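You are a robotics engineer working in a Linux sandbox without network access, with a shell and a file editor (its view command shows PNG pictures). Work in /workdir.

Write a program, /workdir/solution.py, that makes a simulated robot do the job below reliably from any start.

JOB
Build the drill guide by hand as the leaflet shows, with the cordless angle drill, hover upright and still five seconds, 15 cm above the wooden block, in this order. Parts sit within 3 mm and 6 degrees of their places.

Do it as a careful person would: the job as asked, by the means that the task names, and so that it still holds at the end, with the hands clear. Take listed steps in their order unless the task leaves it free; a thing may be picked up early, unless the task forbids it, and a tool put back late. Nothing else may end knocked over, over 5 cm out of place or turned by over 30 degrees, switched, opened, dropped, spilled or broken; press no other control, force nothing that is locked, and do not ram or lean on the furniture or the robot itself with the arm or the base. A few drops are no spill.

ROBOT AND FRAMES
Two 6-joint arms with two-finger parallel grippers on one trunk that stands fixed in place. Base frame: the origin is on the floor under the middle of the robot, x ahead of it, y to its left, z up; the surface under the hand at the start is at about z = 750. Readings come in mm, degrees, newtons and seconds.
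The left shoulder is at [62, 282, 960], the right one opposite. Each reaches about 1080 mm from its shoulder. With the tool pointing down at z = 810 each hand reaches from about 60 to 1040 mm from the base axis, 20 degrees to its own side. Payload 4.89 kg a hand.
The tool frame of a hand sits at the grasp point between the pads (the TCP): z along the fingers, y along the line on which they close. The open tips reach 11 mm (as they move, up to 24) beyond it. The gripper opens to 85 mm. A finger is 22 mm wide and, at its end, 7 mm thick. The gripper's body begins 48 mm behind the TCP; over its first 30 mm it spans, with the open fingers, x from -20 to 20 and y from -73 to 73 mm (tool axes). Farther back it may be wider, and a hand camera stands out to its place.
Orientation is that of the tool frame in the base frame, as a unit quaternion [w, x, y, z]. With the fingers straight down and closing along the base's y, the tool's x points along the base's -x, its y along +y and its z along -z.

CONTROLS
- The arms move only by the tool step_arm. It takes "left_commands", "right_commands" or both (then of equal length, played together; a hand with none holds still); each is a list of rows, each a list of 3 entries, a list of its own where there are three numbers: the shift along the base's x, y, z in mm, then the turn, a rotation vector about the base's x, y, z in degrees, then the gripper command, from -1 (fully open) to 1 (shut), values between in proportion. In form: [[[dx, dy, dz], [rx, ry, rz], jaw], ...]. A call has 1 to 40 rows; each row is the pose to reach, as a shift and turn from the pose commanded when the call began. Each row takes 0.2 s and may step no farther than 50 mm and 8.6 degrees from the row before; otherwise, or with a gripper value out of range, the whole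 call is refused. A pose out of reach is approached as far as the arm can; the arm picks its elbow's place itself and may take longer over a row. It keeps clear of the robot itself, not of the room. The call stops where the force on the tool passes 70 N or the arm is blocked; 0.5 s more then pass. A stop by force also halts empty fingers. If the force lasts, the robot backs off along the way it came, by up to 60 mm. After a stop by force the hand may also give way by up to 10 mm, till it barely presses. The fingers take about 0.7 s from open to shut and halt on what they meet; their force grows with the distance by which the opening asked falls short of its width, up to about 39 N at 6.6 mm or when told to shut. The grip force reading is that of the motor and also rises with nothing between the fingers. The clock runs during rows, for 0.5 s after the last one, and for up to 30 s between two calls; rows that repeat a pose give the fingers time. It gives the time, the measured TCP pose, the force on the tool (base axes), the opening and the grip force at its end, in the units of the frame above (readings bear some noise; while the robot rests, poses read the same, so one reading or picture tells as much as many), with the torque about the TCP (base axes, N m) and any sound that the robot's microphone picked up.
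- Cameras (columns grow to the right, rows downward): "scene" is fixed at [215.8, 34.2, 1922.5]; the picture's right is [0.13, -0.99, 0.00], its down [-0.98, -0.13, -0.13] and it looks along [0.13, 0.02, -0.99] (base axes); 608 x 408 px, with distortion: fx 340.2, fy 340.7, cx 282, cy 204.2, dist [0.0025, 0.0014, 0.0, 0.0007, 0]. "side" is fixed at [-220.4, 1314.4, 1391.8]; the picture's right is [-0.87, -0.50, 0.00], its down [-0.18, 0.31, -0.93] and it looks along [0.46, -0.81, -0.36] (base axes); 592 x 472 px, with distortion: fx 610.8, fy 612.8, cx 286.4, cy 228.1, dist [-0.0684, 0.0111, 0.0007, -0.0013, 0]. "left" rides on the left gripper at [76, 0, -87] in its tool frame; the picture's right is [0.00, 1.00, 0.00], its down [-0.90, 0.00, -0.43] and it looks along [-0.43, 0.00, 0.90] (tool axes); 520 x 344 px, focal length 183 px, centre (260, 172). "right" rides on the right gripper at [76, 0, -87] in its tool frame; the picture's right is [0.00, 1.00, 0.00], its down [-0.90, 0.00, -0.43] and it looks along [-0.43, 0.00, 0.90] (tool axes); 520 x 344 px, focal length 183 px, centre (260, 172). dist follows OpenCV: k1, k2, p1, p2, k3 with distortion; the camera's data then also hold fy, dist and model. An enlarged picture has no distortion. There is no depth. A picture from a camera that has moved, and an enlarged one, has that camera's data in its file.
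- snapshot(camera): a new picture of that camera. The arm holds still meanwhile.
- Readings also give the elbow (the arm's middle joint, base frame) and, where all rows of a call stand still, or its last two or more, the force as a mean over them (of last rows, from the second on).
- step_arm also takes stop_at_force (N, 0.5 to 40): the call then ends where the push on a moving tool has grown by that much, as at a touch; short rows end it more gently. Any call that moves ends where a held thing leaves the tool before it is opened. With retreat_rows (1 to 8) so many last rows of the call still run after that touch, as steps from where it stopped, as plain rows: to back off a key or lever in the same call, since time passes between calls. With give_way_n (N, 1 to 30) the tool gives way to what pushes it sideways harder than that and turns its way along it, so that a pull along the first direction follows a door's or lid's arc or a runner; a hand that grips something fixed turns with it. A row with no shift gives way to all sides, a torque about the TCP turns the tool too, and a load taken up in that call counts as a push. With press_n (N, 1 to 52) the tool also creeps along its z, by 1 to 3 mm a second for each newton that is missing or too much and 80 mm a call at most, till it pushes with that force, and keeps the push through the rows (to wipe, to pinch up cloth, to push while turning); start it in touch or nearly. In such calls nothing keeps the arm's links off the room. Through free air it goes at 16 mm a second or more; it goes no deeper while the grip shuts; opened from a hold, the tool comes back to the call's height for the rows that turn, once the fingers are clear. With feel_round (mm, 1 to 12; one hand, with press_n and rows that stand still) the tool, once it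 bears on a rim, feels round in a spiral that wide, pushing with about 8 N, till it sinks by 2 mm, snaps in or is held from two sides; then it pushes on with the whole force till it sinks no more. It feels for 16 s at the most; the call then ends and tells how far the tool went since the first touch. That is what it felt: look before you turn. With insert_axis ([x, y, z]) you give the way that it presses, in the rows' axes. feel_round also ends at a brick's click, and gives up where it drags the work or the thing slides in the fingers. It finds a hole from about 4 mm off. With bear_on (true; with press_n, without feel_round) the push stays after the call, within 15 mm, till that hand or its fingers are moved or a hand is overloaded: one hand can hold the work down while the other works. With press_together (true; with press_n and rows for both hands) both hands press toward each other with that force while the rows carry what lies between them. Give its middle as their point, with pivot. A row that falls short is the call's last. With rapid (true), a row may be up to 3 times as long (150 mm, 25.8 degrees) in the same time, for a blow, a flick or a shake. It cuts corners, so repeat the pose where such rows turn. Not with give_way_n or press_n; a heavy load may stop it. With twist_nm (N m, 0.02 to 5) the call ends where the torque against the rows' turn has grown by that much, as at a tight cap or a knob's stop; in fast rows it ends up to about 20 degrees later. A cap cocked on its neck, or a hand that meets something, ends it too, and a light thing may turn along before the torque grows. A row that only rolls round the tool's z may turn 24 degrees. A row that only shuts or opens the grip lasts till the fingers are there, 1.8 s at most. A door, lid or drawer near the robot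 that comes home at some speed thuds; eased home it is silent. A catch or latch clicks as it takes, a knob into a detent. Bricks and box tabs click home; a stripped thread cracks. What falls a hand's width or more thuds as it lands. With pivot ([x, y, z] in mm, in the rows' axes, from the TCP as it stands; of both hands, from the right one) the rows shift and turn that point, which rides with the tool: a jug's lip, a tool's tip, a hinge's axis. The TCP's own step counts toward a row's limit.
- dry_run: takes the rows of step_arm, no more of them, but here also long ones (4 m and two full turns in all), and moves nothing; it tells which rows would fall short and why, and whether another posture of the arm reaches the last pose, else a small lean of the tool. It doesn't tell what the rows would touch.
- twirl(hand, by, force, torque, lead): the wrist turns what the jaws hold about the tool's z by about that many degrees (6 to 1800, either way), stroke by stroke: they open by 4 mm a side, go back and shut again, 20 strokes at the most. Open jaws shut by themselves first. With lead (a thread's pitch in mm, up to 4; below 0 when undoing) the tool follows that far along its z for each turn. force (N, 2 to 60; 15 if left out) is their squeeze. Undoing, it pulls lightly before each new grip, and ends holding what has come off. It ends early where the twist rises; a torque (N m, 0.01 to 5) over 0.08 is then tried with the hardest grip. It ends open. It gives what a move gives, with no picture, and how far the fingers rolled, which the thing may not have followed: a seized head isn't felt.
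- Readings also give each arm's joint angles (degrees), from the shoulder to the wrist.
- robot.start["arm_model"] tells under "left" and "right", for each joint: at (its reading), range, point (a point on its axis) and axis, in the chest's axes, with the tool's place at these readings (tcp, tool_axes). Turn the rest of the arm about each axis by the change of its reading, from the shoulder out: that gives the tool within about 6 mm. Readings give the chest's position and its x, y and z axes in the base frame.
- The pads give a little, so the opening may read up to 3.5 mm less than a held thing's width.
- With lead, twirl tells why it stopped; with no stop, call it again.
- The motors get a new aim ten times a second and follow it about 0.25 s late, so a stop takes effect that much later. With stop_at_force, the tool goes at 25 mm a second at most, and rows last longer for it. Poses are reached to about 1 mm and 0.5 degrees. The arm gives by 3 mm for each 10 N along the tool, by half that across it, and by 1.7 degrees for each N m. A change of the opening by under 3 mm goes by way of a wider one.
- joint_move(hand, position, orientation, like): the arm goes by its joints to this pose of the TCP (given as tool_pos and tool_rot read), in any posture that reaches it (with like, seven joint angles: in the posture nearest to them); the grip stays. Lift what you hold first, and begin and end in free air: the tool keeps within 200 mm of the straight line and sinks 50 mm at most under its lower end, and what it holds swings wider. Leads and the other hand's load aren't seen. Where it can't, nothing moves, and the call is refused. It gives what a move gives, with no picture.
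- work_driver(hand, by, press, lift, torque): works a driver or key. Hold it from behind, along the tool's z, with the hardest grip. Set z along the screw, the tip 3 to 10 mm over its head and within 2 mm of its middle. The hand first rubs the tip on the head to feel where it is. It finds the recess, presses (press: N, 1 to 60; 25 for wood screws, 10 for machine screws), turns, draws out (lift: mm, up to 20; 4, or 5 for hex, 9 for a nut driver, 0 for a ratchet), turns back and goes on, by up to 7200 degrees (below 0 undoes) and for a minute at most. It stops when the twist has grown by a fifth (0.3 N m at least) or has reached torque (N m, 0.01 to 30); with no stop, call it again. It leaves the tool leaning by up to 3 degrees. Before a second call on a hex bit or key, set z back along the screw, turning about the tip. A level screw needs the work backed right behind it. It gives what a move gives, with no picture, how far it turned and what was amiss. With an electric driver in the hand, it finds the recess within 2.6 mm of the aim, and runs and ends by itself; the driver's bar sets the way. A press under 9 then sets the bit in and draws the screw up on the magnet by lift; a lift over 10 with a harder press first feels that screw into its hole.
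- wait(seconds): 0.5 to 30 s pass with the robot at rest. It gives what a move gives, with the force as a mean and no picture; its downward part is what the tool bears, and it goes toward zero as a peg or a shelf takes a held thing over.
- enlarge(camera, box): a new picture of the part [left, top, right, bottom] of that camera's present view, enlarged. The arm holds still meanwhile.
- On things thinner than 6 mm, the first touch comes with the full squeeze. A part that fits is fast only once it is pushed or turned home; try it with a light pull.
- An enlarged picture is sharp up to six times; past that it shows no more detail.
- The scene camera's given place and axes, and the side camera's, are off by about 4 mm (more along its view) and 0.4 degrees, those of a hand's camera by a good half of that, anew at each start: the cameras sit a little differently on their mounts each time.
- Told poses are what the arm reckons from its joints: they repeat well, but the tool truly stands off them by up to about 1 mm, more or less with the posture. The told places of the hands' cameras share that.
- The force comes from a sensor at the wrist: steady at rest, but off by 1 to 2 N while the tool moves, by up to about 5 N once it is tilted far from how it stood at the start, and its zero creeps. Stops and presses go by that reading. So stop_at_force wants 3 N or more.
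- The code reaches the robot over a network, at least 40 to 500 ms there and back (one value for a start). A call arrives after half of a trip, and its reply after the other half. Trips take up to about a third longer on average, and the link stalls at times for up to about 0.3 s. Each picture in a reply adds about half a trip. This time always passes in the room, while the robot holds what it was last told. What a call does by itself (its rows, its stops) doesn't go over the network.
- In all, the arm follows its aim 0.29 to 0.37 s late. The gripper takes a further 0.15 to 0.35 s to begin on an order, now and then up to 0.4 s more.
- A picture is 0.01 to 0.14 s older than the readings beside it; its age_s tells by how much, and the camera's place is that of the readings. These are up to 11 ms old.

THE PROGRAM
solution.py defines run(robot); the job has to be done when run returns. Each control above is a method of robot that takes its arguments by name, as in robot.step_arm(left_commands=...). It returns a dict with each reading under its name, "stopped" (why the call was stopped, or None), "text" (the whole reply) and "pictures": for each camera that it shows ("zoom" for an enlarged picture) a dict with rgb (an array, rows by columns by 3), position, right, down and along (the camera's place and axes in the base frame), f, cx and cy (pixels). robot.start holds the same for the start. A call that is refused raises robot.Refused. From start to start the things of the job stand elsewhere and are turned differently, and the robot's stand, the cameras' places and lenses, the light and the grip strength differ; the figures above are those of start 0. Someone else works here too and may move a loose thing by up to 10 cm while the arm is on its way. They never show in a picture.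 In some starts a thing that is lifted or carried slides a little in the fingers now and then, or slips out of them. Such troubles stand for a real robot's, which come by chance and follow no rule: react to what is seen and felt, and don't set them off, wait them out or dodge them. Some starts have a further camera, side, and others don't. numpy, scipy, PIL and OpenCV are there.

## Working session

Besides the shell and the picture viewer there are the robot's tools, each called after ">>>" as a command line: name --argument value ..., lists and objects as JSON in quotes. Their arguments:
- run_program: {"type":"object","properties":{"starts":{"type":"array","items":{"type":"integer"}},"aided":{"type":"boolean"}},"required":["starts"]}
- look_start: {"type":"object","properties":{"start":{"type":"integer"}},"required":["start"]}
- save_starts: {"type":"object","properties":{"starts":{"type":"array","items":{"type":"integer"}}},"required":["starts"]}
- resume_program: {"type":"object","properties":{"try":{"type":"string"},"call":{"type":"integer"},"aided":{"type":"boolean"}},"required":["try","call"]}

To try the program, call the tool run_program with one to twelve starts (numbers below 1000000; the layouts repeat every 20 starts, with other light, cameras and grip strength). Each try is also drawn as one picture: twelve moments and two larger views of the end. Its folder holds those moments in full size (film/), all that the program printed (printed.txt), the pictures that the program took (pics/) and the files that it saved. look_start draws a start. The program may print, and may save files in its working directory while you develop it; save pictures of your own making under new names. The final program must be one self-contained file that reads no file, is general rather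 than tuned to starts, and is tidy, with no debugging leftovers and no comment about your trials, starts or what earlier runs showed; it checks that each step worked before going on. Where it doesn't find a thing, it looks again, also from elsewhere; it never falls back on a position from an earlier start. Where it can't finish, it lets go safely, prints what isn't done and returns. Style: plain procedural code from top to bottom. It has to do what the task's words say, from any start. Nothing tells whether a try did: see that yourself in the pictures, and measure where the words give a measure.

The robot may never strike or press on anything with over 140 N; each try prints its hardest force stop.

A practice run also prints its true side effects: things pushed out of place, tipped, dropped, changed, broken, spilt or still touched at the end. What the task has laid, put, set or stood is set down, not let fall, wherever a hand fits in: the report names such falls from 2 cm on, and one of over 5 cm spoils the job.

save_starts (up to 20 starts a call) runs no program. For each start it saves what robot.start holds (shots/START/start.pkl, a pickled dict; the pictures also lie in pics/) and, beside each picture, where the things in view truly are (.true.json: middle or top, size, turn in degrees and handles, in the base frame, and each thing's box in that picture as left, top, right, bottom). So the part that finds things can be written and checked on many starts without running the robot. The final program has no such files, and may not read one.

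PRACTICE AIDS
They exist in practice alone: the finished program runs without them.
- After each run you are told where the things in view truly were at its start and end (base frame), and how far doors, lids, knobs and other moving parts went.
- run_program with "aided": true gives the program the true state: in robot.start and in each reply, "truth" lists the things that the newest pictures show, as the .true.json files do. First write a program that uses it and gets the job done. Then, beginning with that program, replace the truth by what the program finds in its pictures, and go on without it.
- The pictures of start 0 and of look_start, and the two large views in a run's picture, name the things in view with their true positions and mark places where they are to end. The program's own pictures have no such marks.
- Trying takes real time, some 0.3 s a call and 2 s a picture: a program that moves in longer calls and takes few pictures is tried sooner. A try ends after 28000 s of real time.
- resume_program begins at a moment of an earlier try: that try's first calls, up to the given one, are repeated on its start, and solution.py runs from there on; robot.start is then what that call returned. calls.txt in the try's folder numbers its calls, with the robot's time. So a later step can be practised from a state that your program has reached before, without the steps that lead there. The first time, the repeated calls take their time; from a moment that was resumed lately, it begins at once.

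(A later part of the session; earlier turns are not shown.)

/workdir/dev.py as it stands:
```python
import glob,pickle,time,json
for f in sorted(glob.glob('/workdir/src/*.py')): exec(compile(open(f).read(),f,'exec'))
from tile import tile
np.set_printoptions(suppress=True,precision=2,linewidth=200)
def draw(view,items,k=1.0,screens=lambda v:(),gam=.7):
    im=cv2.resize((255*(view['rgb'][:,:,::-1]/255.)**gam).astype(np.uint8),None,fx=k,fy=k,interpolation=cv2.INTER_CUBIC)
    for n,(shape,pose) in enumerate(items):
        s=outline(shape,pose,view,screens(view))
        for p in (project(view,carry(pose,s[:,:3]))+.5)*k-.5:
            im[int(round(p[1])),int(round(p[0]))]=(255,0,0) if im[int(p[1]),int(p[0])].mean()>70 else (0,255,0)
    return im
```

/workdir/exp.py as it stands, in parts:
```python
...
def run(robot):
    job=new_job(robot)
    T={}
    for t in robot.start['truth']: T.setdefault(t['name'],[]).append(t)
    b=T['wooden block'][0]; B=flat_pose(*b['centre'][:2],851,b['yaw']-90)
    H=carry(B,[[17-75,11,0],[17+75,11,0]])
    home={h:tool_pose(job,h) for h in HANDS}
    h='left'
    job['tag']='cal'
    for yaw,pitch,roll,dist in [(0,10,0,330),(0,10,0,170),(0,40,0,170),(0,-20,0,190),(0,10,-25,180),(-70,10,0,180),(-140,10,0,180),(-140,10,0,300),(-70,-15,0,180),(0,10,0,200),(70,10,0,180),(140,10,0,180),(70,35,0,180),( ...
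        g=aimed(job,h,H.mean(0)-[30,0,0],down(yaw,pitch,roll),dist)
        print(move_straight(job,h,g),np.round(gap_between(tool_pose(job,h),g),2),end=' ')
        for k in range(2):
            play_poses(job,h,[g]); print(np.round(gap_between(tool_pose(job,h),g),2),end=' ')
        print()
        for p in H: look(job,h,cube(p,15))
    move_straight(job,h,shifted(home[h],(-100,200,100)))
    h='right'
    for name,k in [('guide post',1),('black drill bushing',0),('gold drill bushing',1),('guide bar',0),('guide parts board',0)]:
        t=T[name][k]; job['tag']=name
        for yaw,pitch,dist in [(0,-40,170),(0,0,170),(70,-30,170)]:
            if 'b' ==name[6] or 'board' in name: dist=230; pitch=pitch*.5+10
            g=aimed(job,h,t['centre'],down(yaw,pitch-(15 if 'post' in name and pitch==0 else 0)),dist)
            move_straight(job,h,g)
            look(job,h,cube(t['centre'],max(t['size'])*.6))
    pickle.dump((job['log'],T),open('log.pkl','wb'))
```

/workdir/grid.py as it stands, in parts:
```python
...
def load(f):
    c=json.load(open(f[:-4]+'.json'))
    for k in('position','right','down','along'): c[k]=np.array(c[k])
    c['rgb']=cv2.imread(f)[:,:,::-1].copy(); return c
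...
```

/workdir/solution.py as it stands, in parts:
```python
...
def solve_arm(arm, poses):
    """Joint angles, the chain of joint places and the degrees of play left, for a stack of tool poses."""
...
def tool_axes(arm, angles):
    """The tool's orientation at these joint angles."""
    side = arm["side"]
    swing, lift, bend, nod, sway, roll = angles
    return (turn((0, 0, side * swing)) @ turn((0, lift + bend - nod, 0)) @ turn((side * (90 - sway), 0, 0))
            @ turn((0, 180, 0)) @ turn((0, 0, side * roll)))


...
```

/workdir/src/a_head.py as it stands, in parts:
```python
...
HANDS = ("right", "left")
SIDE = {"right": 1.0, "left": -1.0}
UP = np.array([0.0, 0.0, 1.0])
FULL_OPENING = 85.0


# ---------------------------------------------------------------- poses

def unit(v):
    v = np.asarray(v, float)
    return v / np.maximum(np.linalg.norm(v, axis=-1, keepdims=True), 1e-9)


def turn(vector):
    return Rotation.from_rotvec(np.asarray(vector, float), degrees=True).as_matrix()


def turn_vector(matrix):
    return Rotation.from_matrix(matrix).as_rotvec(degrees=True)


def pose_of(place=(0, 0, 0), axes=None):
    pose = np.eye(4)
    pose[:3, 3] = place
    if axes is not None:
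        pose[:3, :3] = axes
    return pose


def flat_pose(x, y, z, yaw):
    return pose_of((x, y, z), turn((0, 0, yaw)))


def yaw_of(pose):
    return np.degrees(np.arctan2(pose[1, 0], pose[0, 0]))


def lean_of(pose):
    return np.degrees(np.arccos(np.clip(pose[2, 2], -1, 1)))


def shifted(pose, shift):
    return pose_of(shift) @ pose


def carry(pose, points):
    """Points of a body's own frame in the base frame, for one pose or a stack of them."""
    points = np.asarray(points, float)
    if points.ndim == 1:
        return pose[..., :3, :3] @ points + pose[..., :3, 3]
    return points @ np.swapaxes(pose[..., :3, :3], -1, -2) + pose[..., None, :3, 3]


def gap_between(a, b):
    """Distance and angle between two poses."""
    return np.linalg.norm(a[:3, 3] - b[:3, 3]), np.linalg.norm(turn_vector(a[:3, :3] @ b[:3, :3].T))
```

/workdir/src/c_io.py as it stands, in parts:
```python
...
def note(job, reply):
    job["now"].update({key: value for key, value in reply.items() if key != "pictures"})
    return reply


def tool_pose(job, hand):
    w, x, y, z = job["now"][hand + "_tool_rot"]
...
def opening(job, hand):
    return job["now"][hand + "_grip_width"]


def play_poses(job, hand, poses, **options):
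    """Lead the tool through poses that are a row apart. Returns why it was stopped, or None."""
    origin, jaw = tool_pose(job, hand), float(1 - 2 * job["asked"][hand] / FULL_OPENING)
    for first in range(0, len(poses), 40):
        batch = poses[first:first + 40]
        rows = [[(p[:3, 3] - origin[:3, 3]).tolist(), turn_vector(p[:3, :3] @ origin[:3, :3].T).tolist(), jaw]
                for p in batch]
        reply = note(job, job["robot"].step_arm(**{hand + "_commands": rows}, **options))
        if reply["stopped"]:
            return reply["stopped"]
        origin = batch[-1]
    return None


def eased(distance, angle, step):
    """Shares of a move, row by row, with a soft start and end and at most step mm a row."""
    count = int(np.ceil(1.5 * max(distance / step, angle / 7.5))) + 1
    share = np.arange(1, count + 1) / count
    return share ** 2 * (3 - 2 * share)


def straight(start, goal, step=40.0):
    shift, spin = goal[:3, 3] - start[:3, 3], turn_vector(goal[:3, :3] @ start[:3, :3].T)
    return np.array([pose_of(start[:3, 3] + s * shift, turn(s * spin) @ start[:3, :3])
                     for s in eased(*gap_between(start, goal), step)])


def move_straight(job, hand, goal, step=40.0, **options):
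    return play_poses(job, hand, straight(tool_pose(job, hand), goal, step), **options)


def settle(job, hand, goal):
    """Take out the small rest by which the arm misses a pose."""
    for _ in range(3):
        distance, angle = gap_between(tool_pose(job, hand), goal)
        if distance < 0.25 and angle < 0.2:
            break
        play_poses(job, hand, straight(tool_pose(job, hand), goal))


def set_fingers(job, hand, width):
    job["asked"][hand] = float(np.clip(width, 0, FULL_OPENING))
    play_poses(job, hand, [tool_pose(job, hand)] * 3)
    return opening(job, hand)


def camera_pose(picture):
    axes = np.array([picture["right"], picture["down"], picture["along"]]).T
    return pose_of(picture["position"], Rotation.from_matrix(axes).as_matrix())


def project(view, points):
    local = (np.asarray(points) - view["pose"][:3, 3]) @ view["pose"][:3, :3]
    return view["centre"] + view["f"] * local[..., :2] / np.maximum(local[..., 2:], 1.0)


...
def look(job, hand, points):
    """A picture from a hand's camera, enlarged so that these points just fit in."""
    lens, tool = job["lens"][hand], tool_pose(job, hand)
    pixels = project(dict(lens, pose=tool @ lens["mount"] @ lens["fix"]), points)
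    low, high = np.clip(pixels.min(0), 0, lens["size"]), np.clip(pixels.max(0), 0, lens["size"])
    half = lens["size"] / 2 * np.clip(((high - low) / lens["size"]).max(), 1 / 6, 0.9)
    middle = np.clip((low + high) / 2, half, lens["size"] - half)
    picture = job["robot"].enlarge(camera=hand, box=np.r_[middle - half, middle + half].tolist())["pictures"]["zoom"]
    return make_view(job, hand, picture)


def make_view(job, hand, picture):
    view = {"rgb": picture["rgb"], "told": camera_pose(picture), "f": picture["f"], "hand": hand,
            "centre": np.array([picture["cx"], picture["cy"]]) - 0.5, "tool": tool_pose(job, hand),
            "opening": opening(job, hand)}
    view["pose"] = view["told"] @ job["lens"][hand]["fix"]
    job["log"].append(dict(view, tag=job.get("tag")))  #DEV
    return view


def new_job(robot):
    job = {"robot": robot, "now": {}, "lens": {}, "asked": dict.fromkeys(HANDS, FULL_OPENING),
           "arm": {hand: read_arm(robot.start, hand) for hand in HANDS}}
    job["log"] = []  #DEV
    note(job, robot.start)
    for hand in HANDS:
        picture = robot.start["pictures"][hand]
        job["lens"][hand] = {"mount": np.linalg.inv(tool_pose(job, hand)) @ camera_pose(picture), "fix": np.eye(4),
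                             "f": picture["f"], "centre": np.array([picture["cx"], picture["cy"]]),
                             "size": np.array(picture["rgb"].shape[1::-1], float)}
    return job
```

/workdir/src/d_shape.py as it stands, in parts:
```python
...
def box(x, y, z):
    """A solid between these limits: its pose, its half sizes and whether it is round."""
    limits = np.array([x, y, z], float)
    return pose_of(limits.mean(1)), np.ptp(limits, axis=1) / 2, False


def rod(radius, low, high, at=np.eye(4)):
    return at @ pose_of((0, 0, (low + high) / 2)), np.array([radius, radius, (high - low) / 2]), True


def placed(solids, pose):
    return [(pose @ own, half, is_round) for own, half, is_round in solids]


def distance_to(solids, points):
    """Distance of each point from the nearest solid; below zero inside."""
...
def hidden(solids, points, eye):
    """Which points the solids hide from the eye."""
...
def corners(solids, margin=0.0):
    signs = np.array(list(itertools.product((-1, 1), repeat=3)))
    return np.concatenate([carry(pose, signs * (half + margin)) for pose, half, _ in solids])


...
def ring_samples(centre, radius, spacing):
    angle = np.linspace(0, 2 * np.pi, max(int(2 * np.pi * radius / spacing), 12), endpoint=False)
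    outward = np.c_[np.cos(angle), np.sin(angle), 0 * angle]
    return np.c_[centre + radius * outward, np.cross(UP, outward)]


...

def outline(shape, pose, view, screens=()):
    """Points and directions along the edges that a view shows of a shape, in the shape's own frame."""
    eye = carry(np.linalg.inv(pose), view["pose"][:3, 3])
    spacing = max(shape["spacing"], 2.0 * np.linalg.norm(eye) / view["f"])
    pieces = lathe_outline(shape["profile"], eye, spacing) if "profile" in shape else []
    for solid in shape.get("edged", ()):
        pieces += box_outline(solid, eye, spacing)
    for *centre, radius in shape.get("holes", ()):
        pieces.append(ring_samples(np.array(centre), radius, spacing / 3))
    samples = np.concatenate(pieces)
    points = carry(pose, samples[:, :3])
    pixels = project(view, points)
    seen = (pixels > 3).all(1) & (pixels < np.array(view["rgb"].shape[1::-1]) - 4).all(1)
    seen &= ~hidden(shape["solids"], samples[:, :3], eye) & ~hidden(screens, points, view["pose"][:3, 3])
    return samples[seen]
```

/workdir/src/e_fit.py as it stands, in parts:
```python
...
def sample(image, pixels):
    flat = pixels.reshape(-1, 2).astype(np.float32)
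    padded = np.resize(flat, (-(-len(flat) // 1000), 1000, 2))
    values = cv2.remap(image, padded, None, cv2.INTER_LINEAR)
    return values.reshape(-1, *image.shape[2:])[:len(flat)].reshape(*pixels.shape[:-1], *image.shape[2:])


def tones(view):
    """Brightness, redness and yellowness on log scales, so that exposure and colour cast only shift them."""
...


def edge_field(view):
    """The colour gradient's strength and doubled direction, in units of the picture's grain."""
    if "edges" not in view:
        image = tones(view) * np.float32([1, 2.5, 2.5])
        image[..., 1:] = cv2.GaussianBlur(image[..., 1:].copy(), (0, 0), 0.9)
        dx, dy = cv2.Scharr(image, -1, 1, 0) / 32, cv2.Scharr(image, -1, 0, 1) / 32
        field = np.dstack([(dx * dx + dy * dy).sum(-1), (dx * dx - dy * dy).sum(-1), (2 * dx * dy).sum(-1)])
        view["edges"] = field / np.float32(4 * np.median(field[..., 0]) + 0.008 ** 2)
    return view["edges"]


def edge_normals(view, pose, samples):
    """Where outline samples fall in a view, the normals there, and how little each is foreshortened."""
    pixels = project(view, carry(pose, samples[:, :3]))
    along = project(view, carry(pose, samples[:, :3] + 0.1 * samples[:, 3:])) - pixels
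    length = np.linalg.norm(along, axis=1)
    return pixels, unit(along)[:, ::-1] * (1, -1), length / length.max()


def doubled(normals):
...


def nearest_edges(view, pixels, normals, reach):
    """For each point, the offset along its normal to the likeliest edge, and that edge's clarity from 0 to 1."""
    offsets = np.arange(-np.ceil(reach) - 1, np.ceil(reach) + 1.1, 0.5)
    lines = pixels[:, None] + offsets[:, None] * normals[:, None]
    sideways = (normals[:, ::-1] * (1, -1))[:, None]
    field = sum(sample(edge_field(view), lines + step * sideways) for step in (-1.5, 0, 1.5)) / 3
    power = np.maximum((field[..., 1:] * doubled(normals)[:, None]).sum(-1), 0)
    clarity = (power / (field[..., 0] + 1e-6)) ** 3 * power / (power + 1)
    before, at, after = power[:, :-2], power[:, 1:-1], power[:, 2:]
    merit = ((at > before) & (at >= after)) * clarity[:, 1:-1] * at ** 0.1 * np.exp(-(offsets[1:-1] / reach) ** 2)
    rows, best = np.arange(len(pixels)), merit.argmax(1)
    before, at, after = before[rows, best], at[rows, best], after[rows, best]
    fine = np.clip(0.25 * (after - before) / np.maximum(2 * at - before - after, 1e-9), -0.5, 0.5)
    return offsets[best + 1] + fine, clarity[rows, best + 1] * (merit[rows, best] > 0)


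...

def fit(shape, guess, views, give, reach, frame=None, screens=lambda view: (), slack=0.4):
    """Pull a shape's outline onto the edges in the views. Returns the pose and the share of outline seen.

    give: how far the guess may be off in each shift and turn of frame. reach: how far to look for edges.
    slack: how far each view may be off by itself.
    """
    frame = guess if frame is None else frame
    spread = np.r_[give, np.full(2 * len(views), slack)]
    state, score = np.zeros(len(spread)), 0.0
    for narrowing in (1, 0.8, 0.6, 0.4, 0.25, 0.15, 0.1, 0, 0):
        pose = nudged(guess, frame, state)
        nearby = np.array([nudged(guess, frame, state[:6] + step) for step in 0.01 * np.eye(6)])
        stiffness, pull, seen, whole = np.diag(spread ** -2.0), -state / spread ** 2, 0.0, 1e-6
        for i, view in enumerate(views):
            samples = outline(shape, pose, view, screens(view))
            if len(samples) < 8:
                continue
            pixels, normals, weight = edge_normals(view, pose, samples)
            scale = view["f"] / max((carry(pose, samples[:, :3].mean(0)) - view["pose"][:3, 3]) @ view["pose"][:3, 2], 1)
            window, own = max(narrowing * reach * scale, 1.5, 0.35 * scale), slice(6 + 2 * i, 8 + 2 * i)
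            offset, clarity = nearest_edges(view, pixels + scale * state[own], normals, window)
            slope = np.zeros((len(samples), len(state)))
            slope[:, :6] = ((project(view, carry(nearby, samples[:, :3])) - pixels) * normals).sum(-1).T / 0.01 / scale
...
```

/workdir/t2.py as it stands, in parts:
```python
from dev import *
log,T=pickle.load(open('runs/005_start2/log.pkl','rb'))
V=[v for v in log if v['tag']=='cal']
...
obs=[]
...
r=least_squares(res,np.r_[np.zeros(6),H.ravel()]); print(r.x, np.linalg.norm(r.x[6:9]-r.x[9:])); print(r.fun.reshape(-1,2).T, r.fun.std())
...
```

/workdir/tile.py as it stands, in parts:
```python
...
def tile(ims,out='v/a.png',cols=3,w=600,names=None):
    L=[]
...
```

View /workdir/v/a.png

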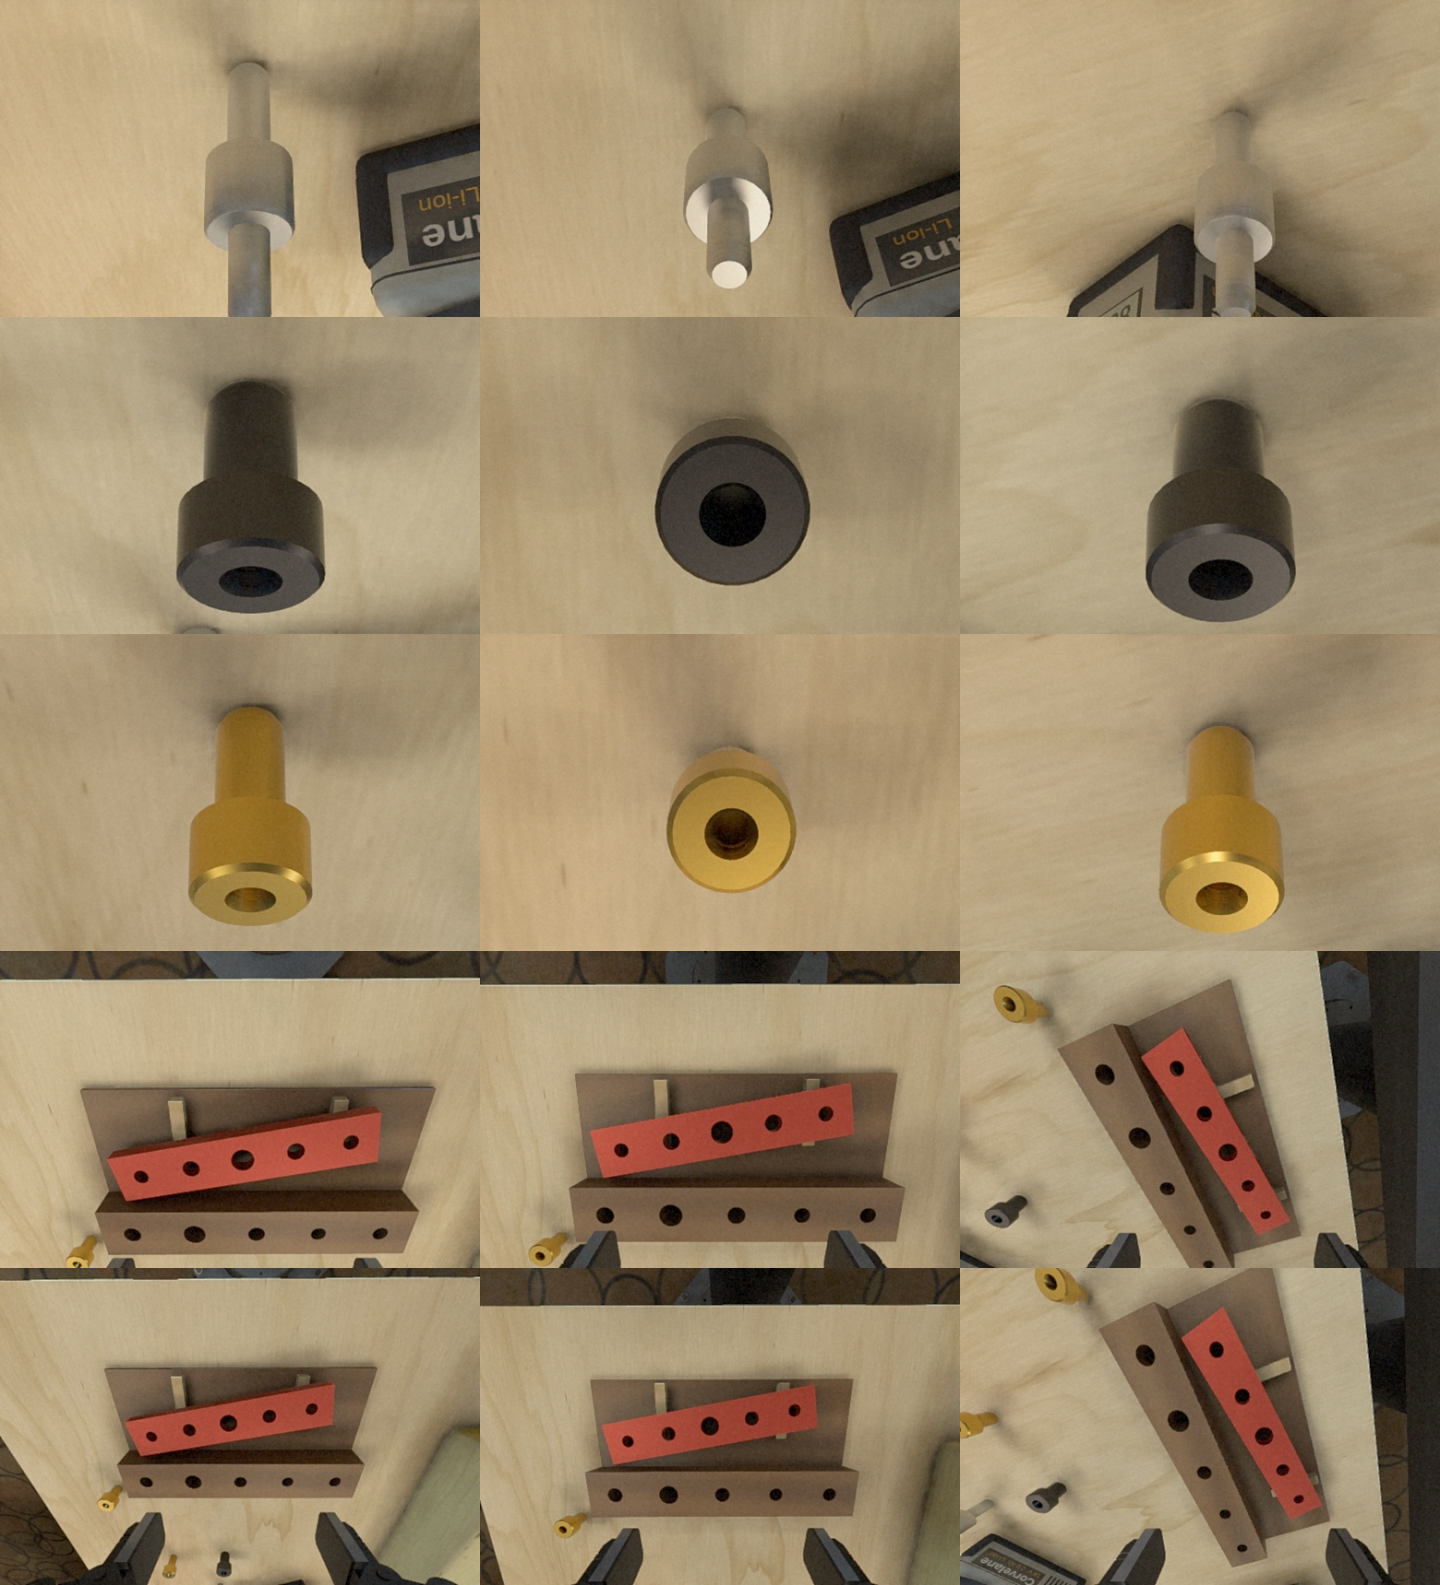

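```bash
cd /workdir; python3 - <<'E'
s=open('src/e_fit.py').read()
a=s.index('def edge_field'); b=s.index('def edge_normals')
s=s[:a]+'''def edge_field(view):
    """The colour gradient's strength and doubled direction, in units of the picture's grain."""
    if "edges" not in view:
        light = cv2.GaussianBlur((view["rgb"].astype(np.float32).mean(-1) + 25) ** 2, (0, 0), 0.7)
        image = np.dstack([light, cv2.GaussianBlur(2.5 * tones(view)[..., 1:], (0, 0), 0.9)])
        dx, dy = cv2.Scharr(image, -1, 1, 0) / 32, cv2.Scharr(image, -1, 0, 1) / 32
        around = 2 * cv2.GaussianBlur(light, (0, 0), 5)
        dx[..., 0] /= around
        dy[..., 0] /= around
        field = np.dstack([(dx * dx + dy * dy).sum(-1), (dx * dx - dy * dy).sum(-1), (2 * dx * dy).sum(-1)])
        view["edges"] = field / np.float32(4 * np.median(field[..., 0]) + 0.008 ** 2)
    return view["edges"]


'''+s[b:]
open('src/e_fit.py','w').write(s)
E
sed -i '$d' t2.py; python3 t2.py | sed 's/np.float64//g' | sed -n '1p;$p'
cat > t3.py <<'E'
from dev import *
from scipy.optimize import minimize
log,T=pickle.load(open('runs/005_start2/log.pkl','rb'))
def post(x):
    rs,zs,zc,rp,c0,c1,c2,rc=x
    return {'profile':[(0,0),(rs-c0,0),(rs,c0),(rs,zs),(rc,zs),(rc,zc),(rp,zc),(rp,74-c2),(rp-c1,74),(0,74)],'solids':[rod(rs,c0,zs),rod(rc,zs,zc),rod(rp,zc,74-c2)],'spacing':.7}
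def bush(x):
    rs,zs,rh,c0,c1,rb,cz=x
    return {'profile':[(0,0),(rs-c0,0),(rs,cz),(rs,zs),(rh,zs),(rh,35-c1),(rh-c1,35),(rb,35),(0,35)],'solids':[rod(rs,cz,zs),rod(rh,zs,35-c1)],'spacing':.7}
def bar(x):
    L,W,p,r0,r1,r2=x
    b=box((-L,L),(-W,W),(-7,7))
    return {'edged':[b],'solids':[b],'holes':[(-76.2,0,7,r2),(-p,0,7,r1),(0,0,7,r0),(p,0,7,r1),(76.2,0,7,r2)],'spacing':2}
def board(x):
    t,y0,y1,yh,p,L=x
    b=[box((-125,125),(-65,65),(0,t)),box((-L,L),(y0,y1),(t,38))]
    return {'edged':b,'solids':b,'holes':[(k*p,yh,38,r) for k,r in zip(range(-2,3),(6.2,6.2,7,9,7))],'spacing':3}
def shapefit(mk,x0,P,V,reach):
    x=np.array(x0,float)
    for it in range(6):
        Ps=[fit(mk(x),P,[v],[3,3,3,.01,.01,.01],reach,slack=.001)[0] for v in V] if it else None
        if it==0:
            for k in range(2): P,s=fit(mk(x),P,V,[2,2,.5,.01,.01,2],reach,slack=1.5)
            continue
        def cost(y):
            t=0
            for v,p in zip(V,Ps):
                s=outline(mk(y),p,v); px,n,w=edge_normals(v,p,s)
                f=sample(cv2.GaussianBlur(edge_field(v),(0,0),2 if it<3 else .5),px); t+=np.average(np.log1p(np.maximum((f[:,1:]*doubled(n)).sum(1),0)),weights=w)
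            return -t
        for j in range(len(x)):
            d=np.linspace(-1,1,15)*(2.0 if it==1 else 1. if it==2 else .35); d=d[x[j]+d>.2]
            x[j]+=d[np.argmin([cost(x+e*np.eye(len(x))[j]) for e in d])]
    print(x,P[:3,3],fit(mk(x),P,V,[2,2,.5,.01,.01,2],reach,slack=1.5)[1])
    return [draw(v,[(mk(x),p)],1.2) for v,p in zip(V,Ps)]
ims=[]
for name,k,mk,x0,z in [('guide post',1,post,[5.6,29,50,5,1,1.2,2.5,11],761),('black drill bushing',0,bush,[7.9,21,12,1,1,4.9,1.5],761),('gold drill bushing',1,bush,[5.9,21,10,1,1,4,1.5],761),('guide bar',0,bar,[95,18,38.1,8.4,6.4,5.4],784),('guide parts board',0,board,[6,25,62,44,50,125],761)]:
    t=T[name][k]; V=[v for v in log if v['tag']==name]
    ims+=shapefit(mk,x0,flat_pose(*t['centre'][:2],z,t['yaw']),V,4)[:2]
tile([ims[i] for i in (0,1,2,4,6,8)],cols=3,w=624)
E
time python3 t3.py
```

```text
0 0.569250741932112
[(5.62), (5.88), (5.83), (5.88), (5.87), (5.86), (5.69), (5.88), (5.8), (5.86), (5.83), (5.86), (5.87), (5.74), (5.72), (5.87), (5.79), (5.85), (5.79), (5.86), (5.84), (5.85), (5.87), (5.86), (5.85), (5.76), (5.66)]
[ 5.41 29.67 49.91  4.91  1.96  1.21  1.42 10.57] [640.43 -94.92 761.1 ] 0.45349902359828925
[ 7.46 22.09 11.95  1.42  0.96  5.09  1.16] [549.13 -82.66 760.98] 0.681704899782868
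[ 5.56 21.99  9.95  0.81  0.96  4.09  1.16] [ 555.37 -167.7   760.84] 0.7768185118936431
[94.   18.24 37.39  7.11  5.01  4.41] [313.51 -70.16 784.14] 0.7472727055056632
[  5.89  23.05  62.05  40.05  50.14 125.15] [336.82 -57.02 758.65] 0.633268321923748
real	0m17.056s
user	0m17.147s
sys	0m0.112s
```

View /workdir/v/a.png

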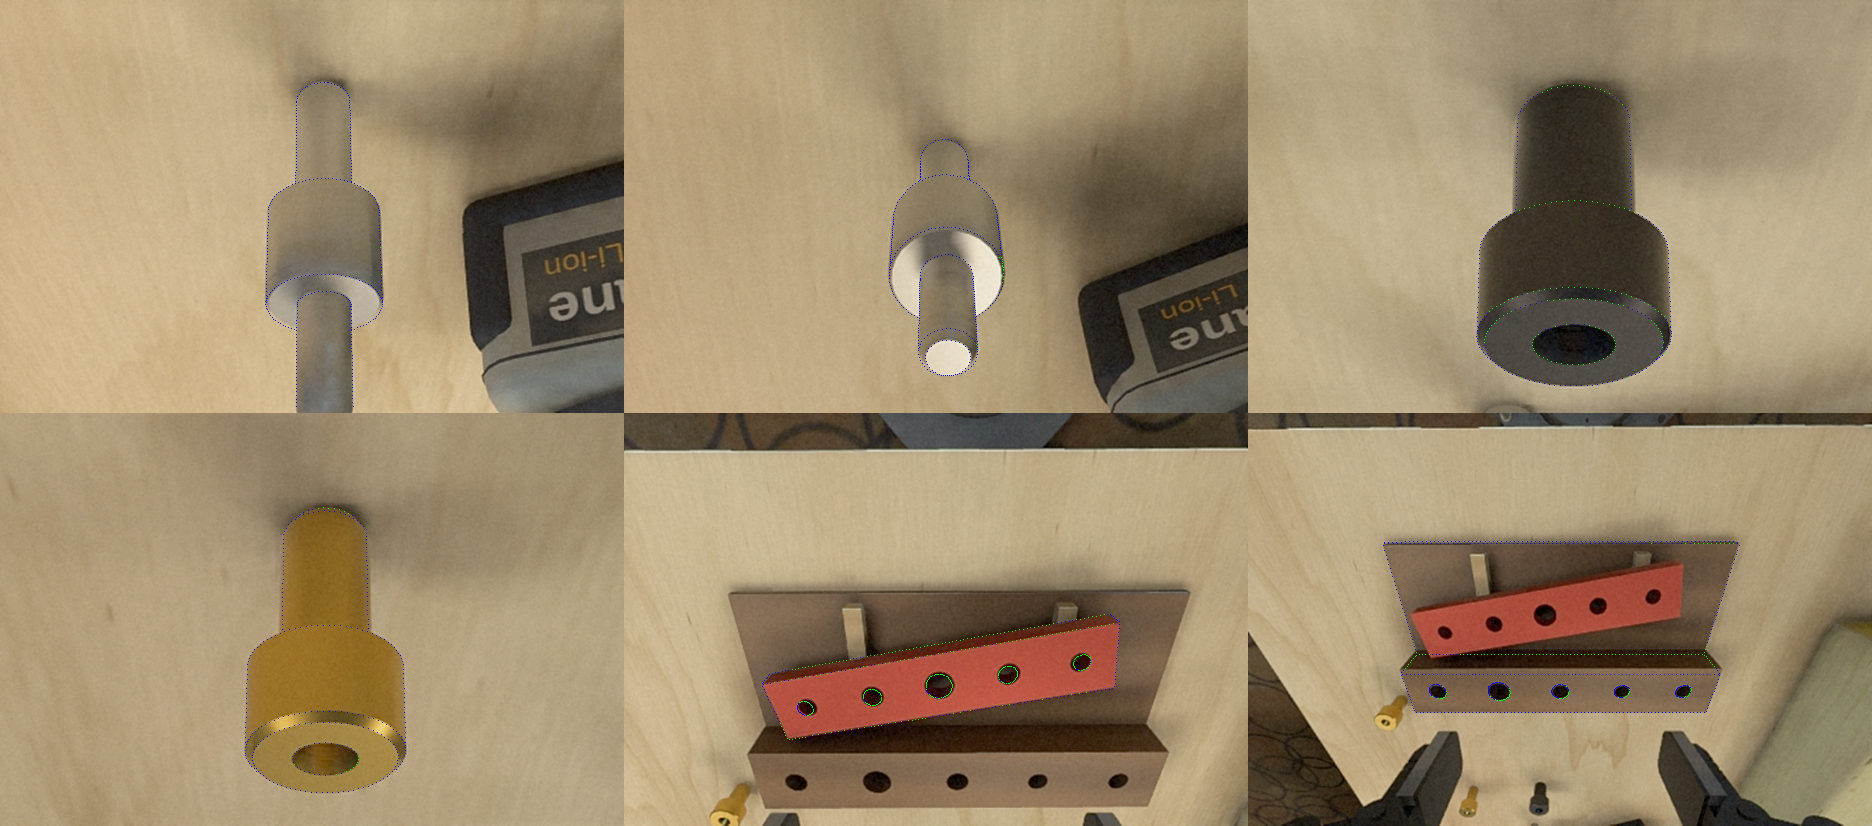

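```bash
cd /workdir; cat >> t2.py <<'E'
for j in (0,2,5):
    v,k,e,c=obs[j]; w=dict(v,pose=v['told']@F); P=r.x[6+3*k:9+3*k]
    rs=np.arange(4.6,7.2,.15)
    print(round(np.linalg.norm(P-w['pose'][:3,3])), np.array([sample(v['rgb'].astype(np.float32).mean(-1),project(w,ring_samples(P,q,.3)[:,:3])).mean() for q in rs]).round())
print(rs)
V=[v for v in log if v['tag']=='guide bar']
b=box((-95,95),(-18,18),(-7,7)); BAR={'edged':[b],'solids':[b],'holes':[(-76.2,0,7,5),(-38.1,0,7,5.6),(0,0,7,7.6),(38.1,0,7,5.6),(76.2,0,7,5)],'spacing':2}
P,s=fit(BAR,flat_pose(313.5,-70,784,100),V[1:2],[3,3,5,2,2,2],4,slack=.001); print(P,s)
rs=np.arange(3.6,9.2,.25); print(rs)
for h in BAR['holes']:
    print(np.array([sample(V[1]['rgb'].astype(np.float32)[...,0].copy(),project(V[1],carry(P,ring_samples(np.array(h[:3]),q,.3)[:,:3]))).mean() for q in rs]).round())
tile([cv2.resize(x[:,:,::-1],None,fx=6,fy=6,interpolation=0) for x in (obs[0][0]['rgb'][130:210,200:320],V[1]['rgb'][160:240,190:310])],cols=2,w=600)
E
python3 t2.py | tail -n +3 | grep -v float64
```

```text
[[-0.01 -0.09 -0.06 -0.05 -0.02 -0.14 -0.09  0.06  0.05 -0.01  0.07  0.07  0.02 -0.12 -0.09  0.05 -0.07 -0.06 -0.07  0.01  0.04  0.09 -0.03  0.11  0.07  0.14  0.09]
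 [ 0.01  0.06 -0.02 -0.09 -0.08 -0.03  0.01  0.1   0.11 -0.18 -0.09 -0.13 -0.01  0.08 -0.01  0.1   0.06  0.19  0.16 -0.1  -0.16  0.05 -0.08  0.09  0.14 -0.08 -0.09]] 0.08887738481704055
[0.07 0.08 0.23 0.02 0.03 0.1  0.06 0.08 0.09 0.13 0.19 0.1 ]
356 [ 9. 10. 10.  9. 10. 12. 18. 28. 43. 57. 69. 77. 82. 83. 83. 83. 85. 89.]
209 [13. 13. 14. 14. 15. 15. 15. 17. 29. 54. 73. 80. 80. 81. 82. 84. 87. 90.]
168 [ 7.  8.  9.  9. 10. 10. 11. 12. 22. 42. 57. 62. 63. 65. 70. 73. 77. 81.]
[4.6  4.75 4.9  5.05 5.2  5.35 5.5  5.65 5.8  5.95 6.1  6.25 6.4  6.55 6.7  6.85 7.   7.15]
[[ -0.18  -0.98  -0.01 313.83]
 [  0.98  -0.18  -0.   -69.75]
 [  0.    -0.01   1.   782.38]
 [  0.     0.     0.     1.  ]] 0.7115238219114692
[3.6  3.85 4.1  4.35 4.6  4.85 5.1  5.35 5.6  5.85 6.1  6.35 6.6  6.85 7.1  7.35 7.6  7.85 8.1  8.35 8.6  8.85 9.1 ]
[ 20.  23.  30.  39.  52.  68.  84. 102. 118. 131. 142. 151. 156. 158. 160. 160. 161. 161. 161. 161. 161. 161. 161.]
[ 13.  14.  15.  17.  19.  22.  28.  37.  49.  66.  85. 103. 118. 131. 138. 143. 145. 146. 146. 146. 146. 146. 146.]
[  7.   7.   6.   6.   6.   6.   6.   6.   6.   7.   8.   9.  12.  15.  21.  30.  43.  60.  79.  99. 115. 126. 132.]
[ 11.  12.  14.  17.  19.  21.  26.  33.  44.  59.  77.  95. 110. 120. 126. 129. 130. 131. 131. 131. 131. 131. 131.]
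[ 20.  22.  25.  32.  40.  53.  69.  84.  98. 110. 119. 124. 128. 129. 129. 129. 129. 129. 129. 129. 130. 130. 130.]
```

View /workdir/v/a.png

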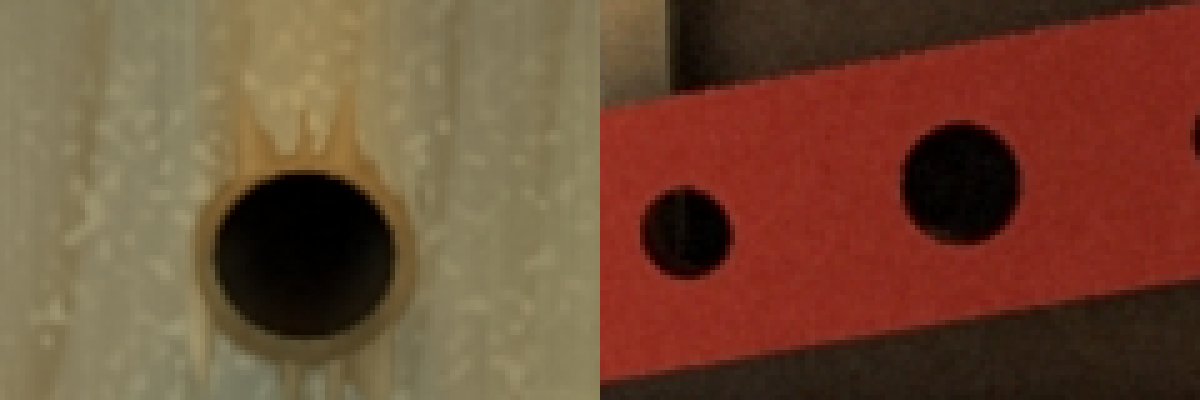

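```bash
cd /workdir; python3 - <<'E'
s=open('src/e_fit.py').read()
a=s.index('def edge_field'); b=s.index('def edge_normals')
s=s[:a]+'''def edge_field(view):
    """The colour gradient's power and doubled direction in units of the grain, and the light for undoing gamma."""
    if "edges" not in view:
        red, green, blue = np.moveaxis(cv2.GaussianBlur(view["rgb"].astype(np.float32), (0, 0), 0.7), -1, 0)
        grey = (red + green + blue) / 3
        image = np.dstack([grey, cv2.GaussianBlur(2.5 * np.dstack([red - green, green - blue]), (0, 0), 0.9)])
        dx, dy = cv2.Scharr(image, -1, 1, 0) / 32, cv2.Scharr(image, -1, 0, 1) / 32
        field = np.dstack([(dx * dx + dy * dy).sum(-1), (dx * dx - dy * dy).sum(-1), (2 * dx * dy).sum(-1)])
        grain = np.float32(3 * np.percentile(field[..., 0], 35) + 0.5)
        view["edges"] = np.dstack([field / grain, (grey + 20) ** 2])
    return view["edges"]


'''+s[b:]
s=s.replace('''(field[..., 1:] * doubled(normals)[:, None])''','''(field[..., 1:3] * doubled(normals)[:, None])''')
s=s.replace('''    before, at, after = power[:, :-2], power[:, 1:-1], power[:, 2:]''','''    power *= field[..., 3]
    before, at, after = power[:, :-2], power[:, 1:-1], power[:, 2:]''')
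open('src/e_fit.py','w').write(s)

s=open('src/d_shape.py').read()
a=s.index('def placed')
s=s[:a]+'''def turned_part(profile, seat, head, colour):
    """A post or bushing. Its origin is at its foot; the thick part, which is gripped, runs from seat to head."""
    rods = [rod(r, low, high) for (r, low), (r_next, high) in zip(profile, profile[1:]) if r == r_next]
    return {"profile": profile, "solids": rods, "seat": seat, "head": head, "colour": colour, "spacing": 0.7,
            "width": 2 * max(r for r, _ in profile), "length": profile[-1][1]}


def bushing(shank, head, bore, colour):
    profile = [(0, 0), (shank - 1.2, 0), (shank, 1.2), (shank, 22), (head, 22), (head, 34), (head - 1, 35),
               (bore, 35), (0, 35)]
    return turned_part(profile, 22, 34, colour)


PITCH = 38.1  # between the holes of the bar
BLOCK_HEIGHT = 89.0
HOVER_HEIGHT = 150.0
BAR_BODY = [box((-95, 95), (-18, 18), (-7, 7))]
BLOCK_BODY = [box((-195.8, 159.2), (-55.5, 33.5), (-BLOCK_HEIGHT, 0))]  # from the midpoint of its two holes
BOARD_BODY = [box((-125, 125), (-65, 65), (0, 6)), box((-125, 125), (23, 61), (6, 38))]
BATTERY = box((-65, 65), (-38, 38), (0, 40))
SPINDLE = pose_of((0, 0, 312), turn((0, 90, 0)))
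HANDLE = pose_of((-22, 0, 0))
SHAPES = {
    "post": turned_part([(0, 0), (4.4, 0), (5.6, 1.3), (5.6, 30), (10.8, 30), (10.8, 50), (4.9, 50), (4.9, 72.6),
                         (3.7, 74), (0, 74)], 30, 50, "steel"),
    "black bushing": bushing(7.6, 12, 5.1, "black"),
    "gold bushing": bushing(5.6, 10, 4.1, "gold"),
    "bar": {"solids": BAR_BODY, "edged": BAR_BODY, "spacing": 2.0, "width": 36.0, "colour": "red",
            "holes": [(i * PITCH, 0, 7, r) for i, r in zip(range(-2, 3), (5.25, 6.1, 8.1, 6.1, 5.25))]},
    "block": {"solids": BLOCK_BODY, "edged": BLOCK_BODY, "spacing": 5.0,
              "holes": [(-2 * PITCH, 0, 0, 6), (2 * PITCH, 0, 0, 6)]},
    "board": {"solids": BOARD_BODY + [box((x - 5, x + 5), (-60, 5), (6, 16)) for x in (-58, 58)],
              "edged": BOARD_BODY, "spacing": 4.0,
              "holes": [(i * 50, 42, 38, r) for i, r in zip(range(-2, 3), (6.2, 6.2, 7, 9, 7))]},
    "drill": {"solids": [BATTERY, box((-62, 57), (-35, 35), (40, 76)), box((-50, 12), (-24, 24), (76, 90)),
                         box((-44, 0), (-17, 17), (90, 195)), box((0, 9), (-9, 9), (161, 195)),
                         rod(31, 195, 290, HANDLE), rod(23, 290, 332, HANDLE), rod(14, 0, 35, SPINDLE),
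                         rod(6, 35, 108, SPINDLE)],
              "edged": [BATTERY], "spacing": 3.0},
}
BLOCK_HOLES = {"solids": [], "holes": SHAPES["block"]["holes"], "spacing": 1.5}


def fingertip(width):
    """How far the fingertips reach beyond the TCP at this opening."""
    return np.sqrt(57.15 ** 2 - (width / 2 - 5.85) ** 2) - 32.85


def hand_solids(width):
    """The fingers, their linkage, and the body with the camera, as three lists of solids in the tool frame."""
    tip, half = fingertip(width), max(width, 0) / 2
    fingers, links = [], [box((-16, 16), (-40, 40), (-98, -48))]
    for side in (-1, 1):
        fingers += [box((-11, 11), (side * half, side * (half + 7)), (tip - 38, tip)),
                    box((-8, 8), (side * (half + 7), side * (half + 13)), (tip - 38, tip - 5))]
        links += [box((-14, 14), (side * (half + 1), side * (half + 31)), (tip - 62, tip - 38)),
                  box((-19, 19), (side * 20, side * max(66, half + 31)), (-90, tip - 62))]
    body = [rod(38, -200, -98), box((-53, -28), (-22, 22), (-121, -82)), box((64, 101), (-14, 14), (-116, -81)),
            box((38, 64), (-6, 6), (-126, -103))]
    return fingers, links, body


'''+s[a:]
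open('src/d_shape.py','w').write(s)

s=open('src/c_io.py').read()
a=s.index('def play_poses'); b=s.index('def eased')
s=s[:a]+'''def between(a, b, share):
    return pose_of(a[:3, 3] + share * (b[:3, 3] - a[:3, 3]),
                   turn(share * turn_vector(b[:3, :3] @ a[:3, :3].T)) @ a[:3, :3])


def play_poses(job, hand, poses, widths=None, **options):
    """Lead the tool through poses that are a row apart. Returns why it was stopped, or None.

    Rows count from the commanded pose, which isn't told. job["aim"] follows it, pulled gently toward the readings.
    """
    widths = [job["asked"][hand]] * len(poses) if widths is None else widths
    for first in range(0, len(poses), 40):
        aim, batch = job["aim"][hand], poses[first:first + 40]
        rows = [[(pose[:3, 3] - aim[:3, 3]).tolist(), turn_vector(pose[:3, :3] @ aim[:3, :3].T).tolist(),
                 float(1 - 2 * width / FULL_OPENING)] for pose, width in zip(batch, widths[first:])]
        reply = note(job, job["robot"].step_arm(**{hand + "_commands": rows}, **options))
        reached = tool_pose(job, hand)
        if reply["stopped"] or gap_between(reached, batch[-1])[0] > 10:
            job["aim"][hand] = reached
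            say(job, "   stop:", reply["stopped"], np.round(gap_between(reached, batch[-1]), 1), job["now"][hand + "_force"])  #DEV
            return reply["stopped"] or "fell short"
        job["aim"][hand] = between(batch[-1], reached, 0.3)
    return None


'''+s[b:]
s=s.replace('''    shift, spin = goal[:3, 3] - start[:3, 3], turn_vector(goal[:3, :3] @ start[:3, :3].T)
    return np.array([pose_of(start[:3, 3] + s * shift, turn(s * spin) @ start[:3, :3])
                     for s in eased(*gap_between(start, goal), step)])''','''    return np.array([between(start, goal, share) for share in eased(*gap_between(start, goal), step)])''')
s=s.replace("straight(tool_pose(job, hand), goal, step), **options)",'straight(job["aim"][hand], goal, step), **options)')
a=s.index('def settle'); b=s.index('def camera_pose')
s=s[:a]+'''def set_fingers(job, hand, *widths):
    """Take the fingers through these openings, and return the opening that they end at."""
    widths = np.clip(widths + widths[-1:] * 3, 0, FULL_OPENING)
    job["asked"][hand] = widths[-1]
    play_poses(job, hand, [job["aim"][hand]] * len(widths), widths)
    return opening(job, hand)


'''+s[b:]
s=s.replace('''    note(job, robot.start)
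''','''    note(job, robot.start)
    job.update(aim={hand: tool_pose(job, hand) for hand in HANDS}, things=[], held=None, sheet=762.0, levels={})
''')
s=s.replace('''    return reply


def tool_pose''','''    for k in reply:  #DEV
        if "sound" in k or "heard" in k or "micro" in k: say(job, "   SOUND", k, reply[k])  #DEV
    return reply


def tool_pose''')
s=s.replace('''    picture = job["robot"].enlarge(camera=hand, box=np.r_[middle - half, middle + half].tolist())["pictures"]["zoom"]
    return make_view(job, hand, picture)''','''    reply = job["robot"].enlarge(camera=hand, box=np.r_[middle - half, middle + half].tolist())
    job["truth"] = reply.get("truth")  #DEV
    return make_view(job, hand, reply["pictures"]["zoom"])''')
s=s.replace('''job["log"].append(dict(view, tag=job.get("tag")))  #DEV''','''log_view(job, view)  #DEV''')
s=s.replace('''"opening": opening(job, hand)}''','''"screens": own_screens(job, hand, tool_pose(job, hand))}''')
s=s.replace('''def make_view''','''def own_screens(job, hand, tool):
    """The parts of a hand that stand in its camera's view."""
    fingers, links, _ = hand_solids(opening(job, hand))
    return placed(fingers + links, tool)


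def make_view''')
open('src/c_io.py','w').write(s)
s=open('src/d_shape.py').read()
s=s.replace('~hidden(screens, points, view["pose"][:3, 3])','~hidden([*screens, *view["screens"]], points, view["pose"][:3, 3])')
open('src/d_shape.py','w').write(s)
s=open('src/e_fit.py').read()
s=s.replace('screens=lambda view: ()','screens=()').replace('screens(view)','screens')
open('src/e_fit.py','w').write(s)
s=open('dev.py').read()
s=s.replace('screens=lambda v:()','screens=()').replace('screens(view)','screens')
open('dev.py','w').write(s)
E
cat > src/f_plan.py <<'E'
# ---------------------------------------------------------------- keeping clear

def skin(solids, spacing):
    """Points spread over the surfaces of solids."""
    points = []
    for pose, half, is_round in solids:
        grid = np.array(list(itertools.product(*(np.linspace(-1, 1, int(np.ceil(2 * h / spacing)) + 1) for h in half))))
        grid = grid[np.abs(grid).max(1) > 0.999]
        if is_round:
            grid[:, :2] = unit(grid[:, :2]) * np.abs(grid[:, :2]).max(1, keepdims=True)
        points.append(carry(pose, grid * half))
    return np.concatenate(points)


def solids_of(thing):
    return placed(SHAPES[thing["kind"]]["solids"], thing["pose"])


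def others(job, *left_out):
    """The solids of all known things but these and the one in the hand."""
    left_out += (job["held"],)
    return [s for thing in job["things"] if not any(thing is t for t in left_out) for s in solids_of(thing)]


def the(job, kind):
    return next(thing for thing in job["things"] if thing["kind"] == kind)


def surroundings(job, hand):
    """The work top, what may stand beside it, and the other hand."""
    other = HANDS[1 - HANDS.index(hand)]
    return [box((-2000, 2000), (-2000, 2000), (0, job["levels"].get(hand, job["sheet"]))),
            rod(100, -300, 30, tool_pose(job, other))] + job.get("fence", [])


def crowding(job, hand, poses, solids, width=None, load=None):
    """A cost for each tool pose: 0 in free air, more near things or joint limits, infinite where it can't be.

    load: points of a carried thing in the tool frame.
    """
    _, chain, play = solve_arm(job["arm"][hand], poses)
    cost = np.where(play < 4, np.inf, 2 * np.exp(-np.maximum(play, 0) / 12))
    solids = solids + surroundings(job, hand)
    fingers, links, body = hand_solids(opening(job, hand) if width is None else width)
    groups = [(skin(fingers, 7), 0.8, 2.0), (skin(links, 18), 4, 6.0), (skin(body, 20), 9, 12.0)]
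    for points, least, soft in groups + ([] if load is None else [(load, 8, 10.0)]):
        free = np.isfinite(cost)
        gap = distance_to(solids, carry(poses[free], points)).min(1) - least
        cost[free] += np.where(gap < 0, np.inf, 2 * np.exp(-np.abs(gap) / soft))
    free = np.isfinite(cost)
    shoulder, elbow_out, elbow, fore_end, knuckle, wrist = np.moveaxis(chain[free], 1, 0)
    along = poses[free, :3, 2]
    limbs = [((shoulder + elbow_out) / 2, elbow_out, 62), (elbow, fore_end, 50),
             (fore_end + 0.15 * (fore_end - knuckle), knuckle, 48), (knuckle + 0.25 * (knuckle - wrist), wrist, 46),
             (wrist - 25 * along, wrist + 60 * along, 46)]
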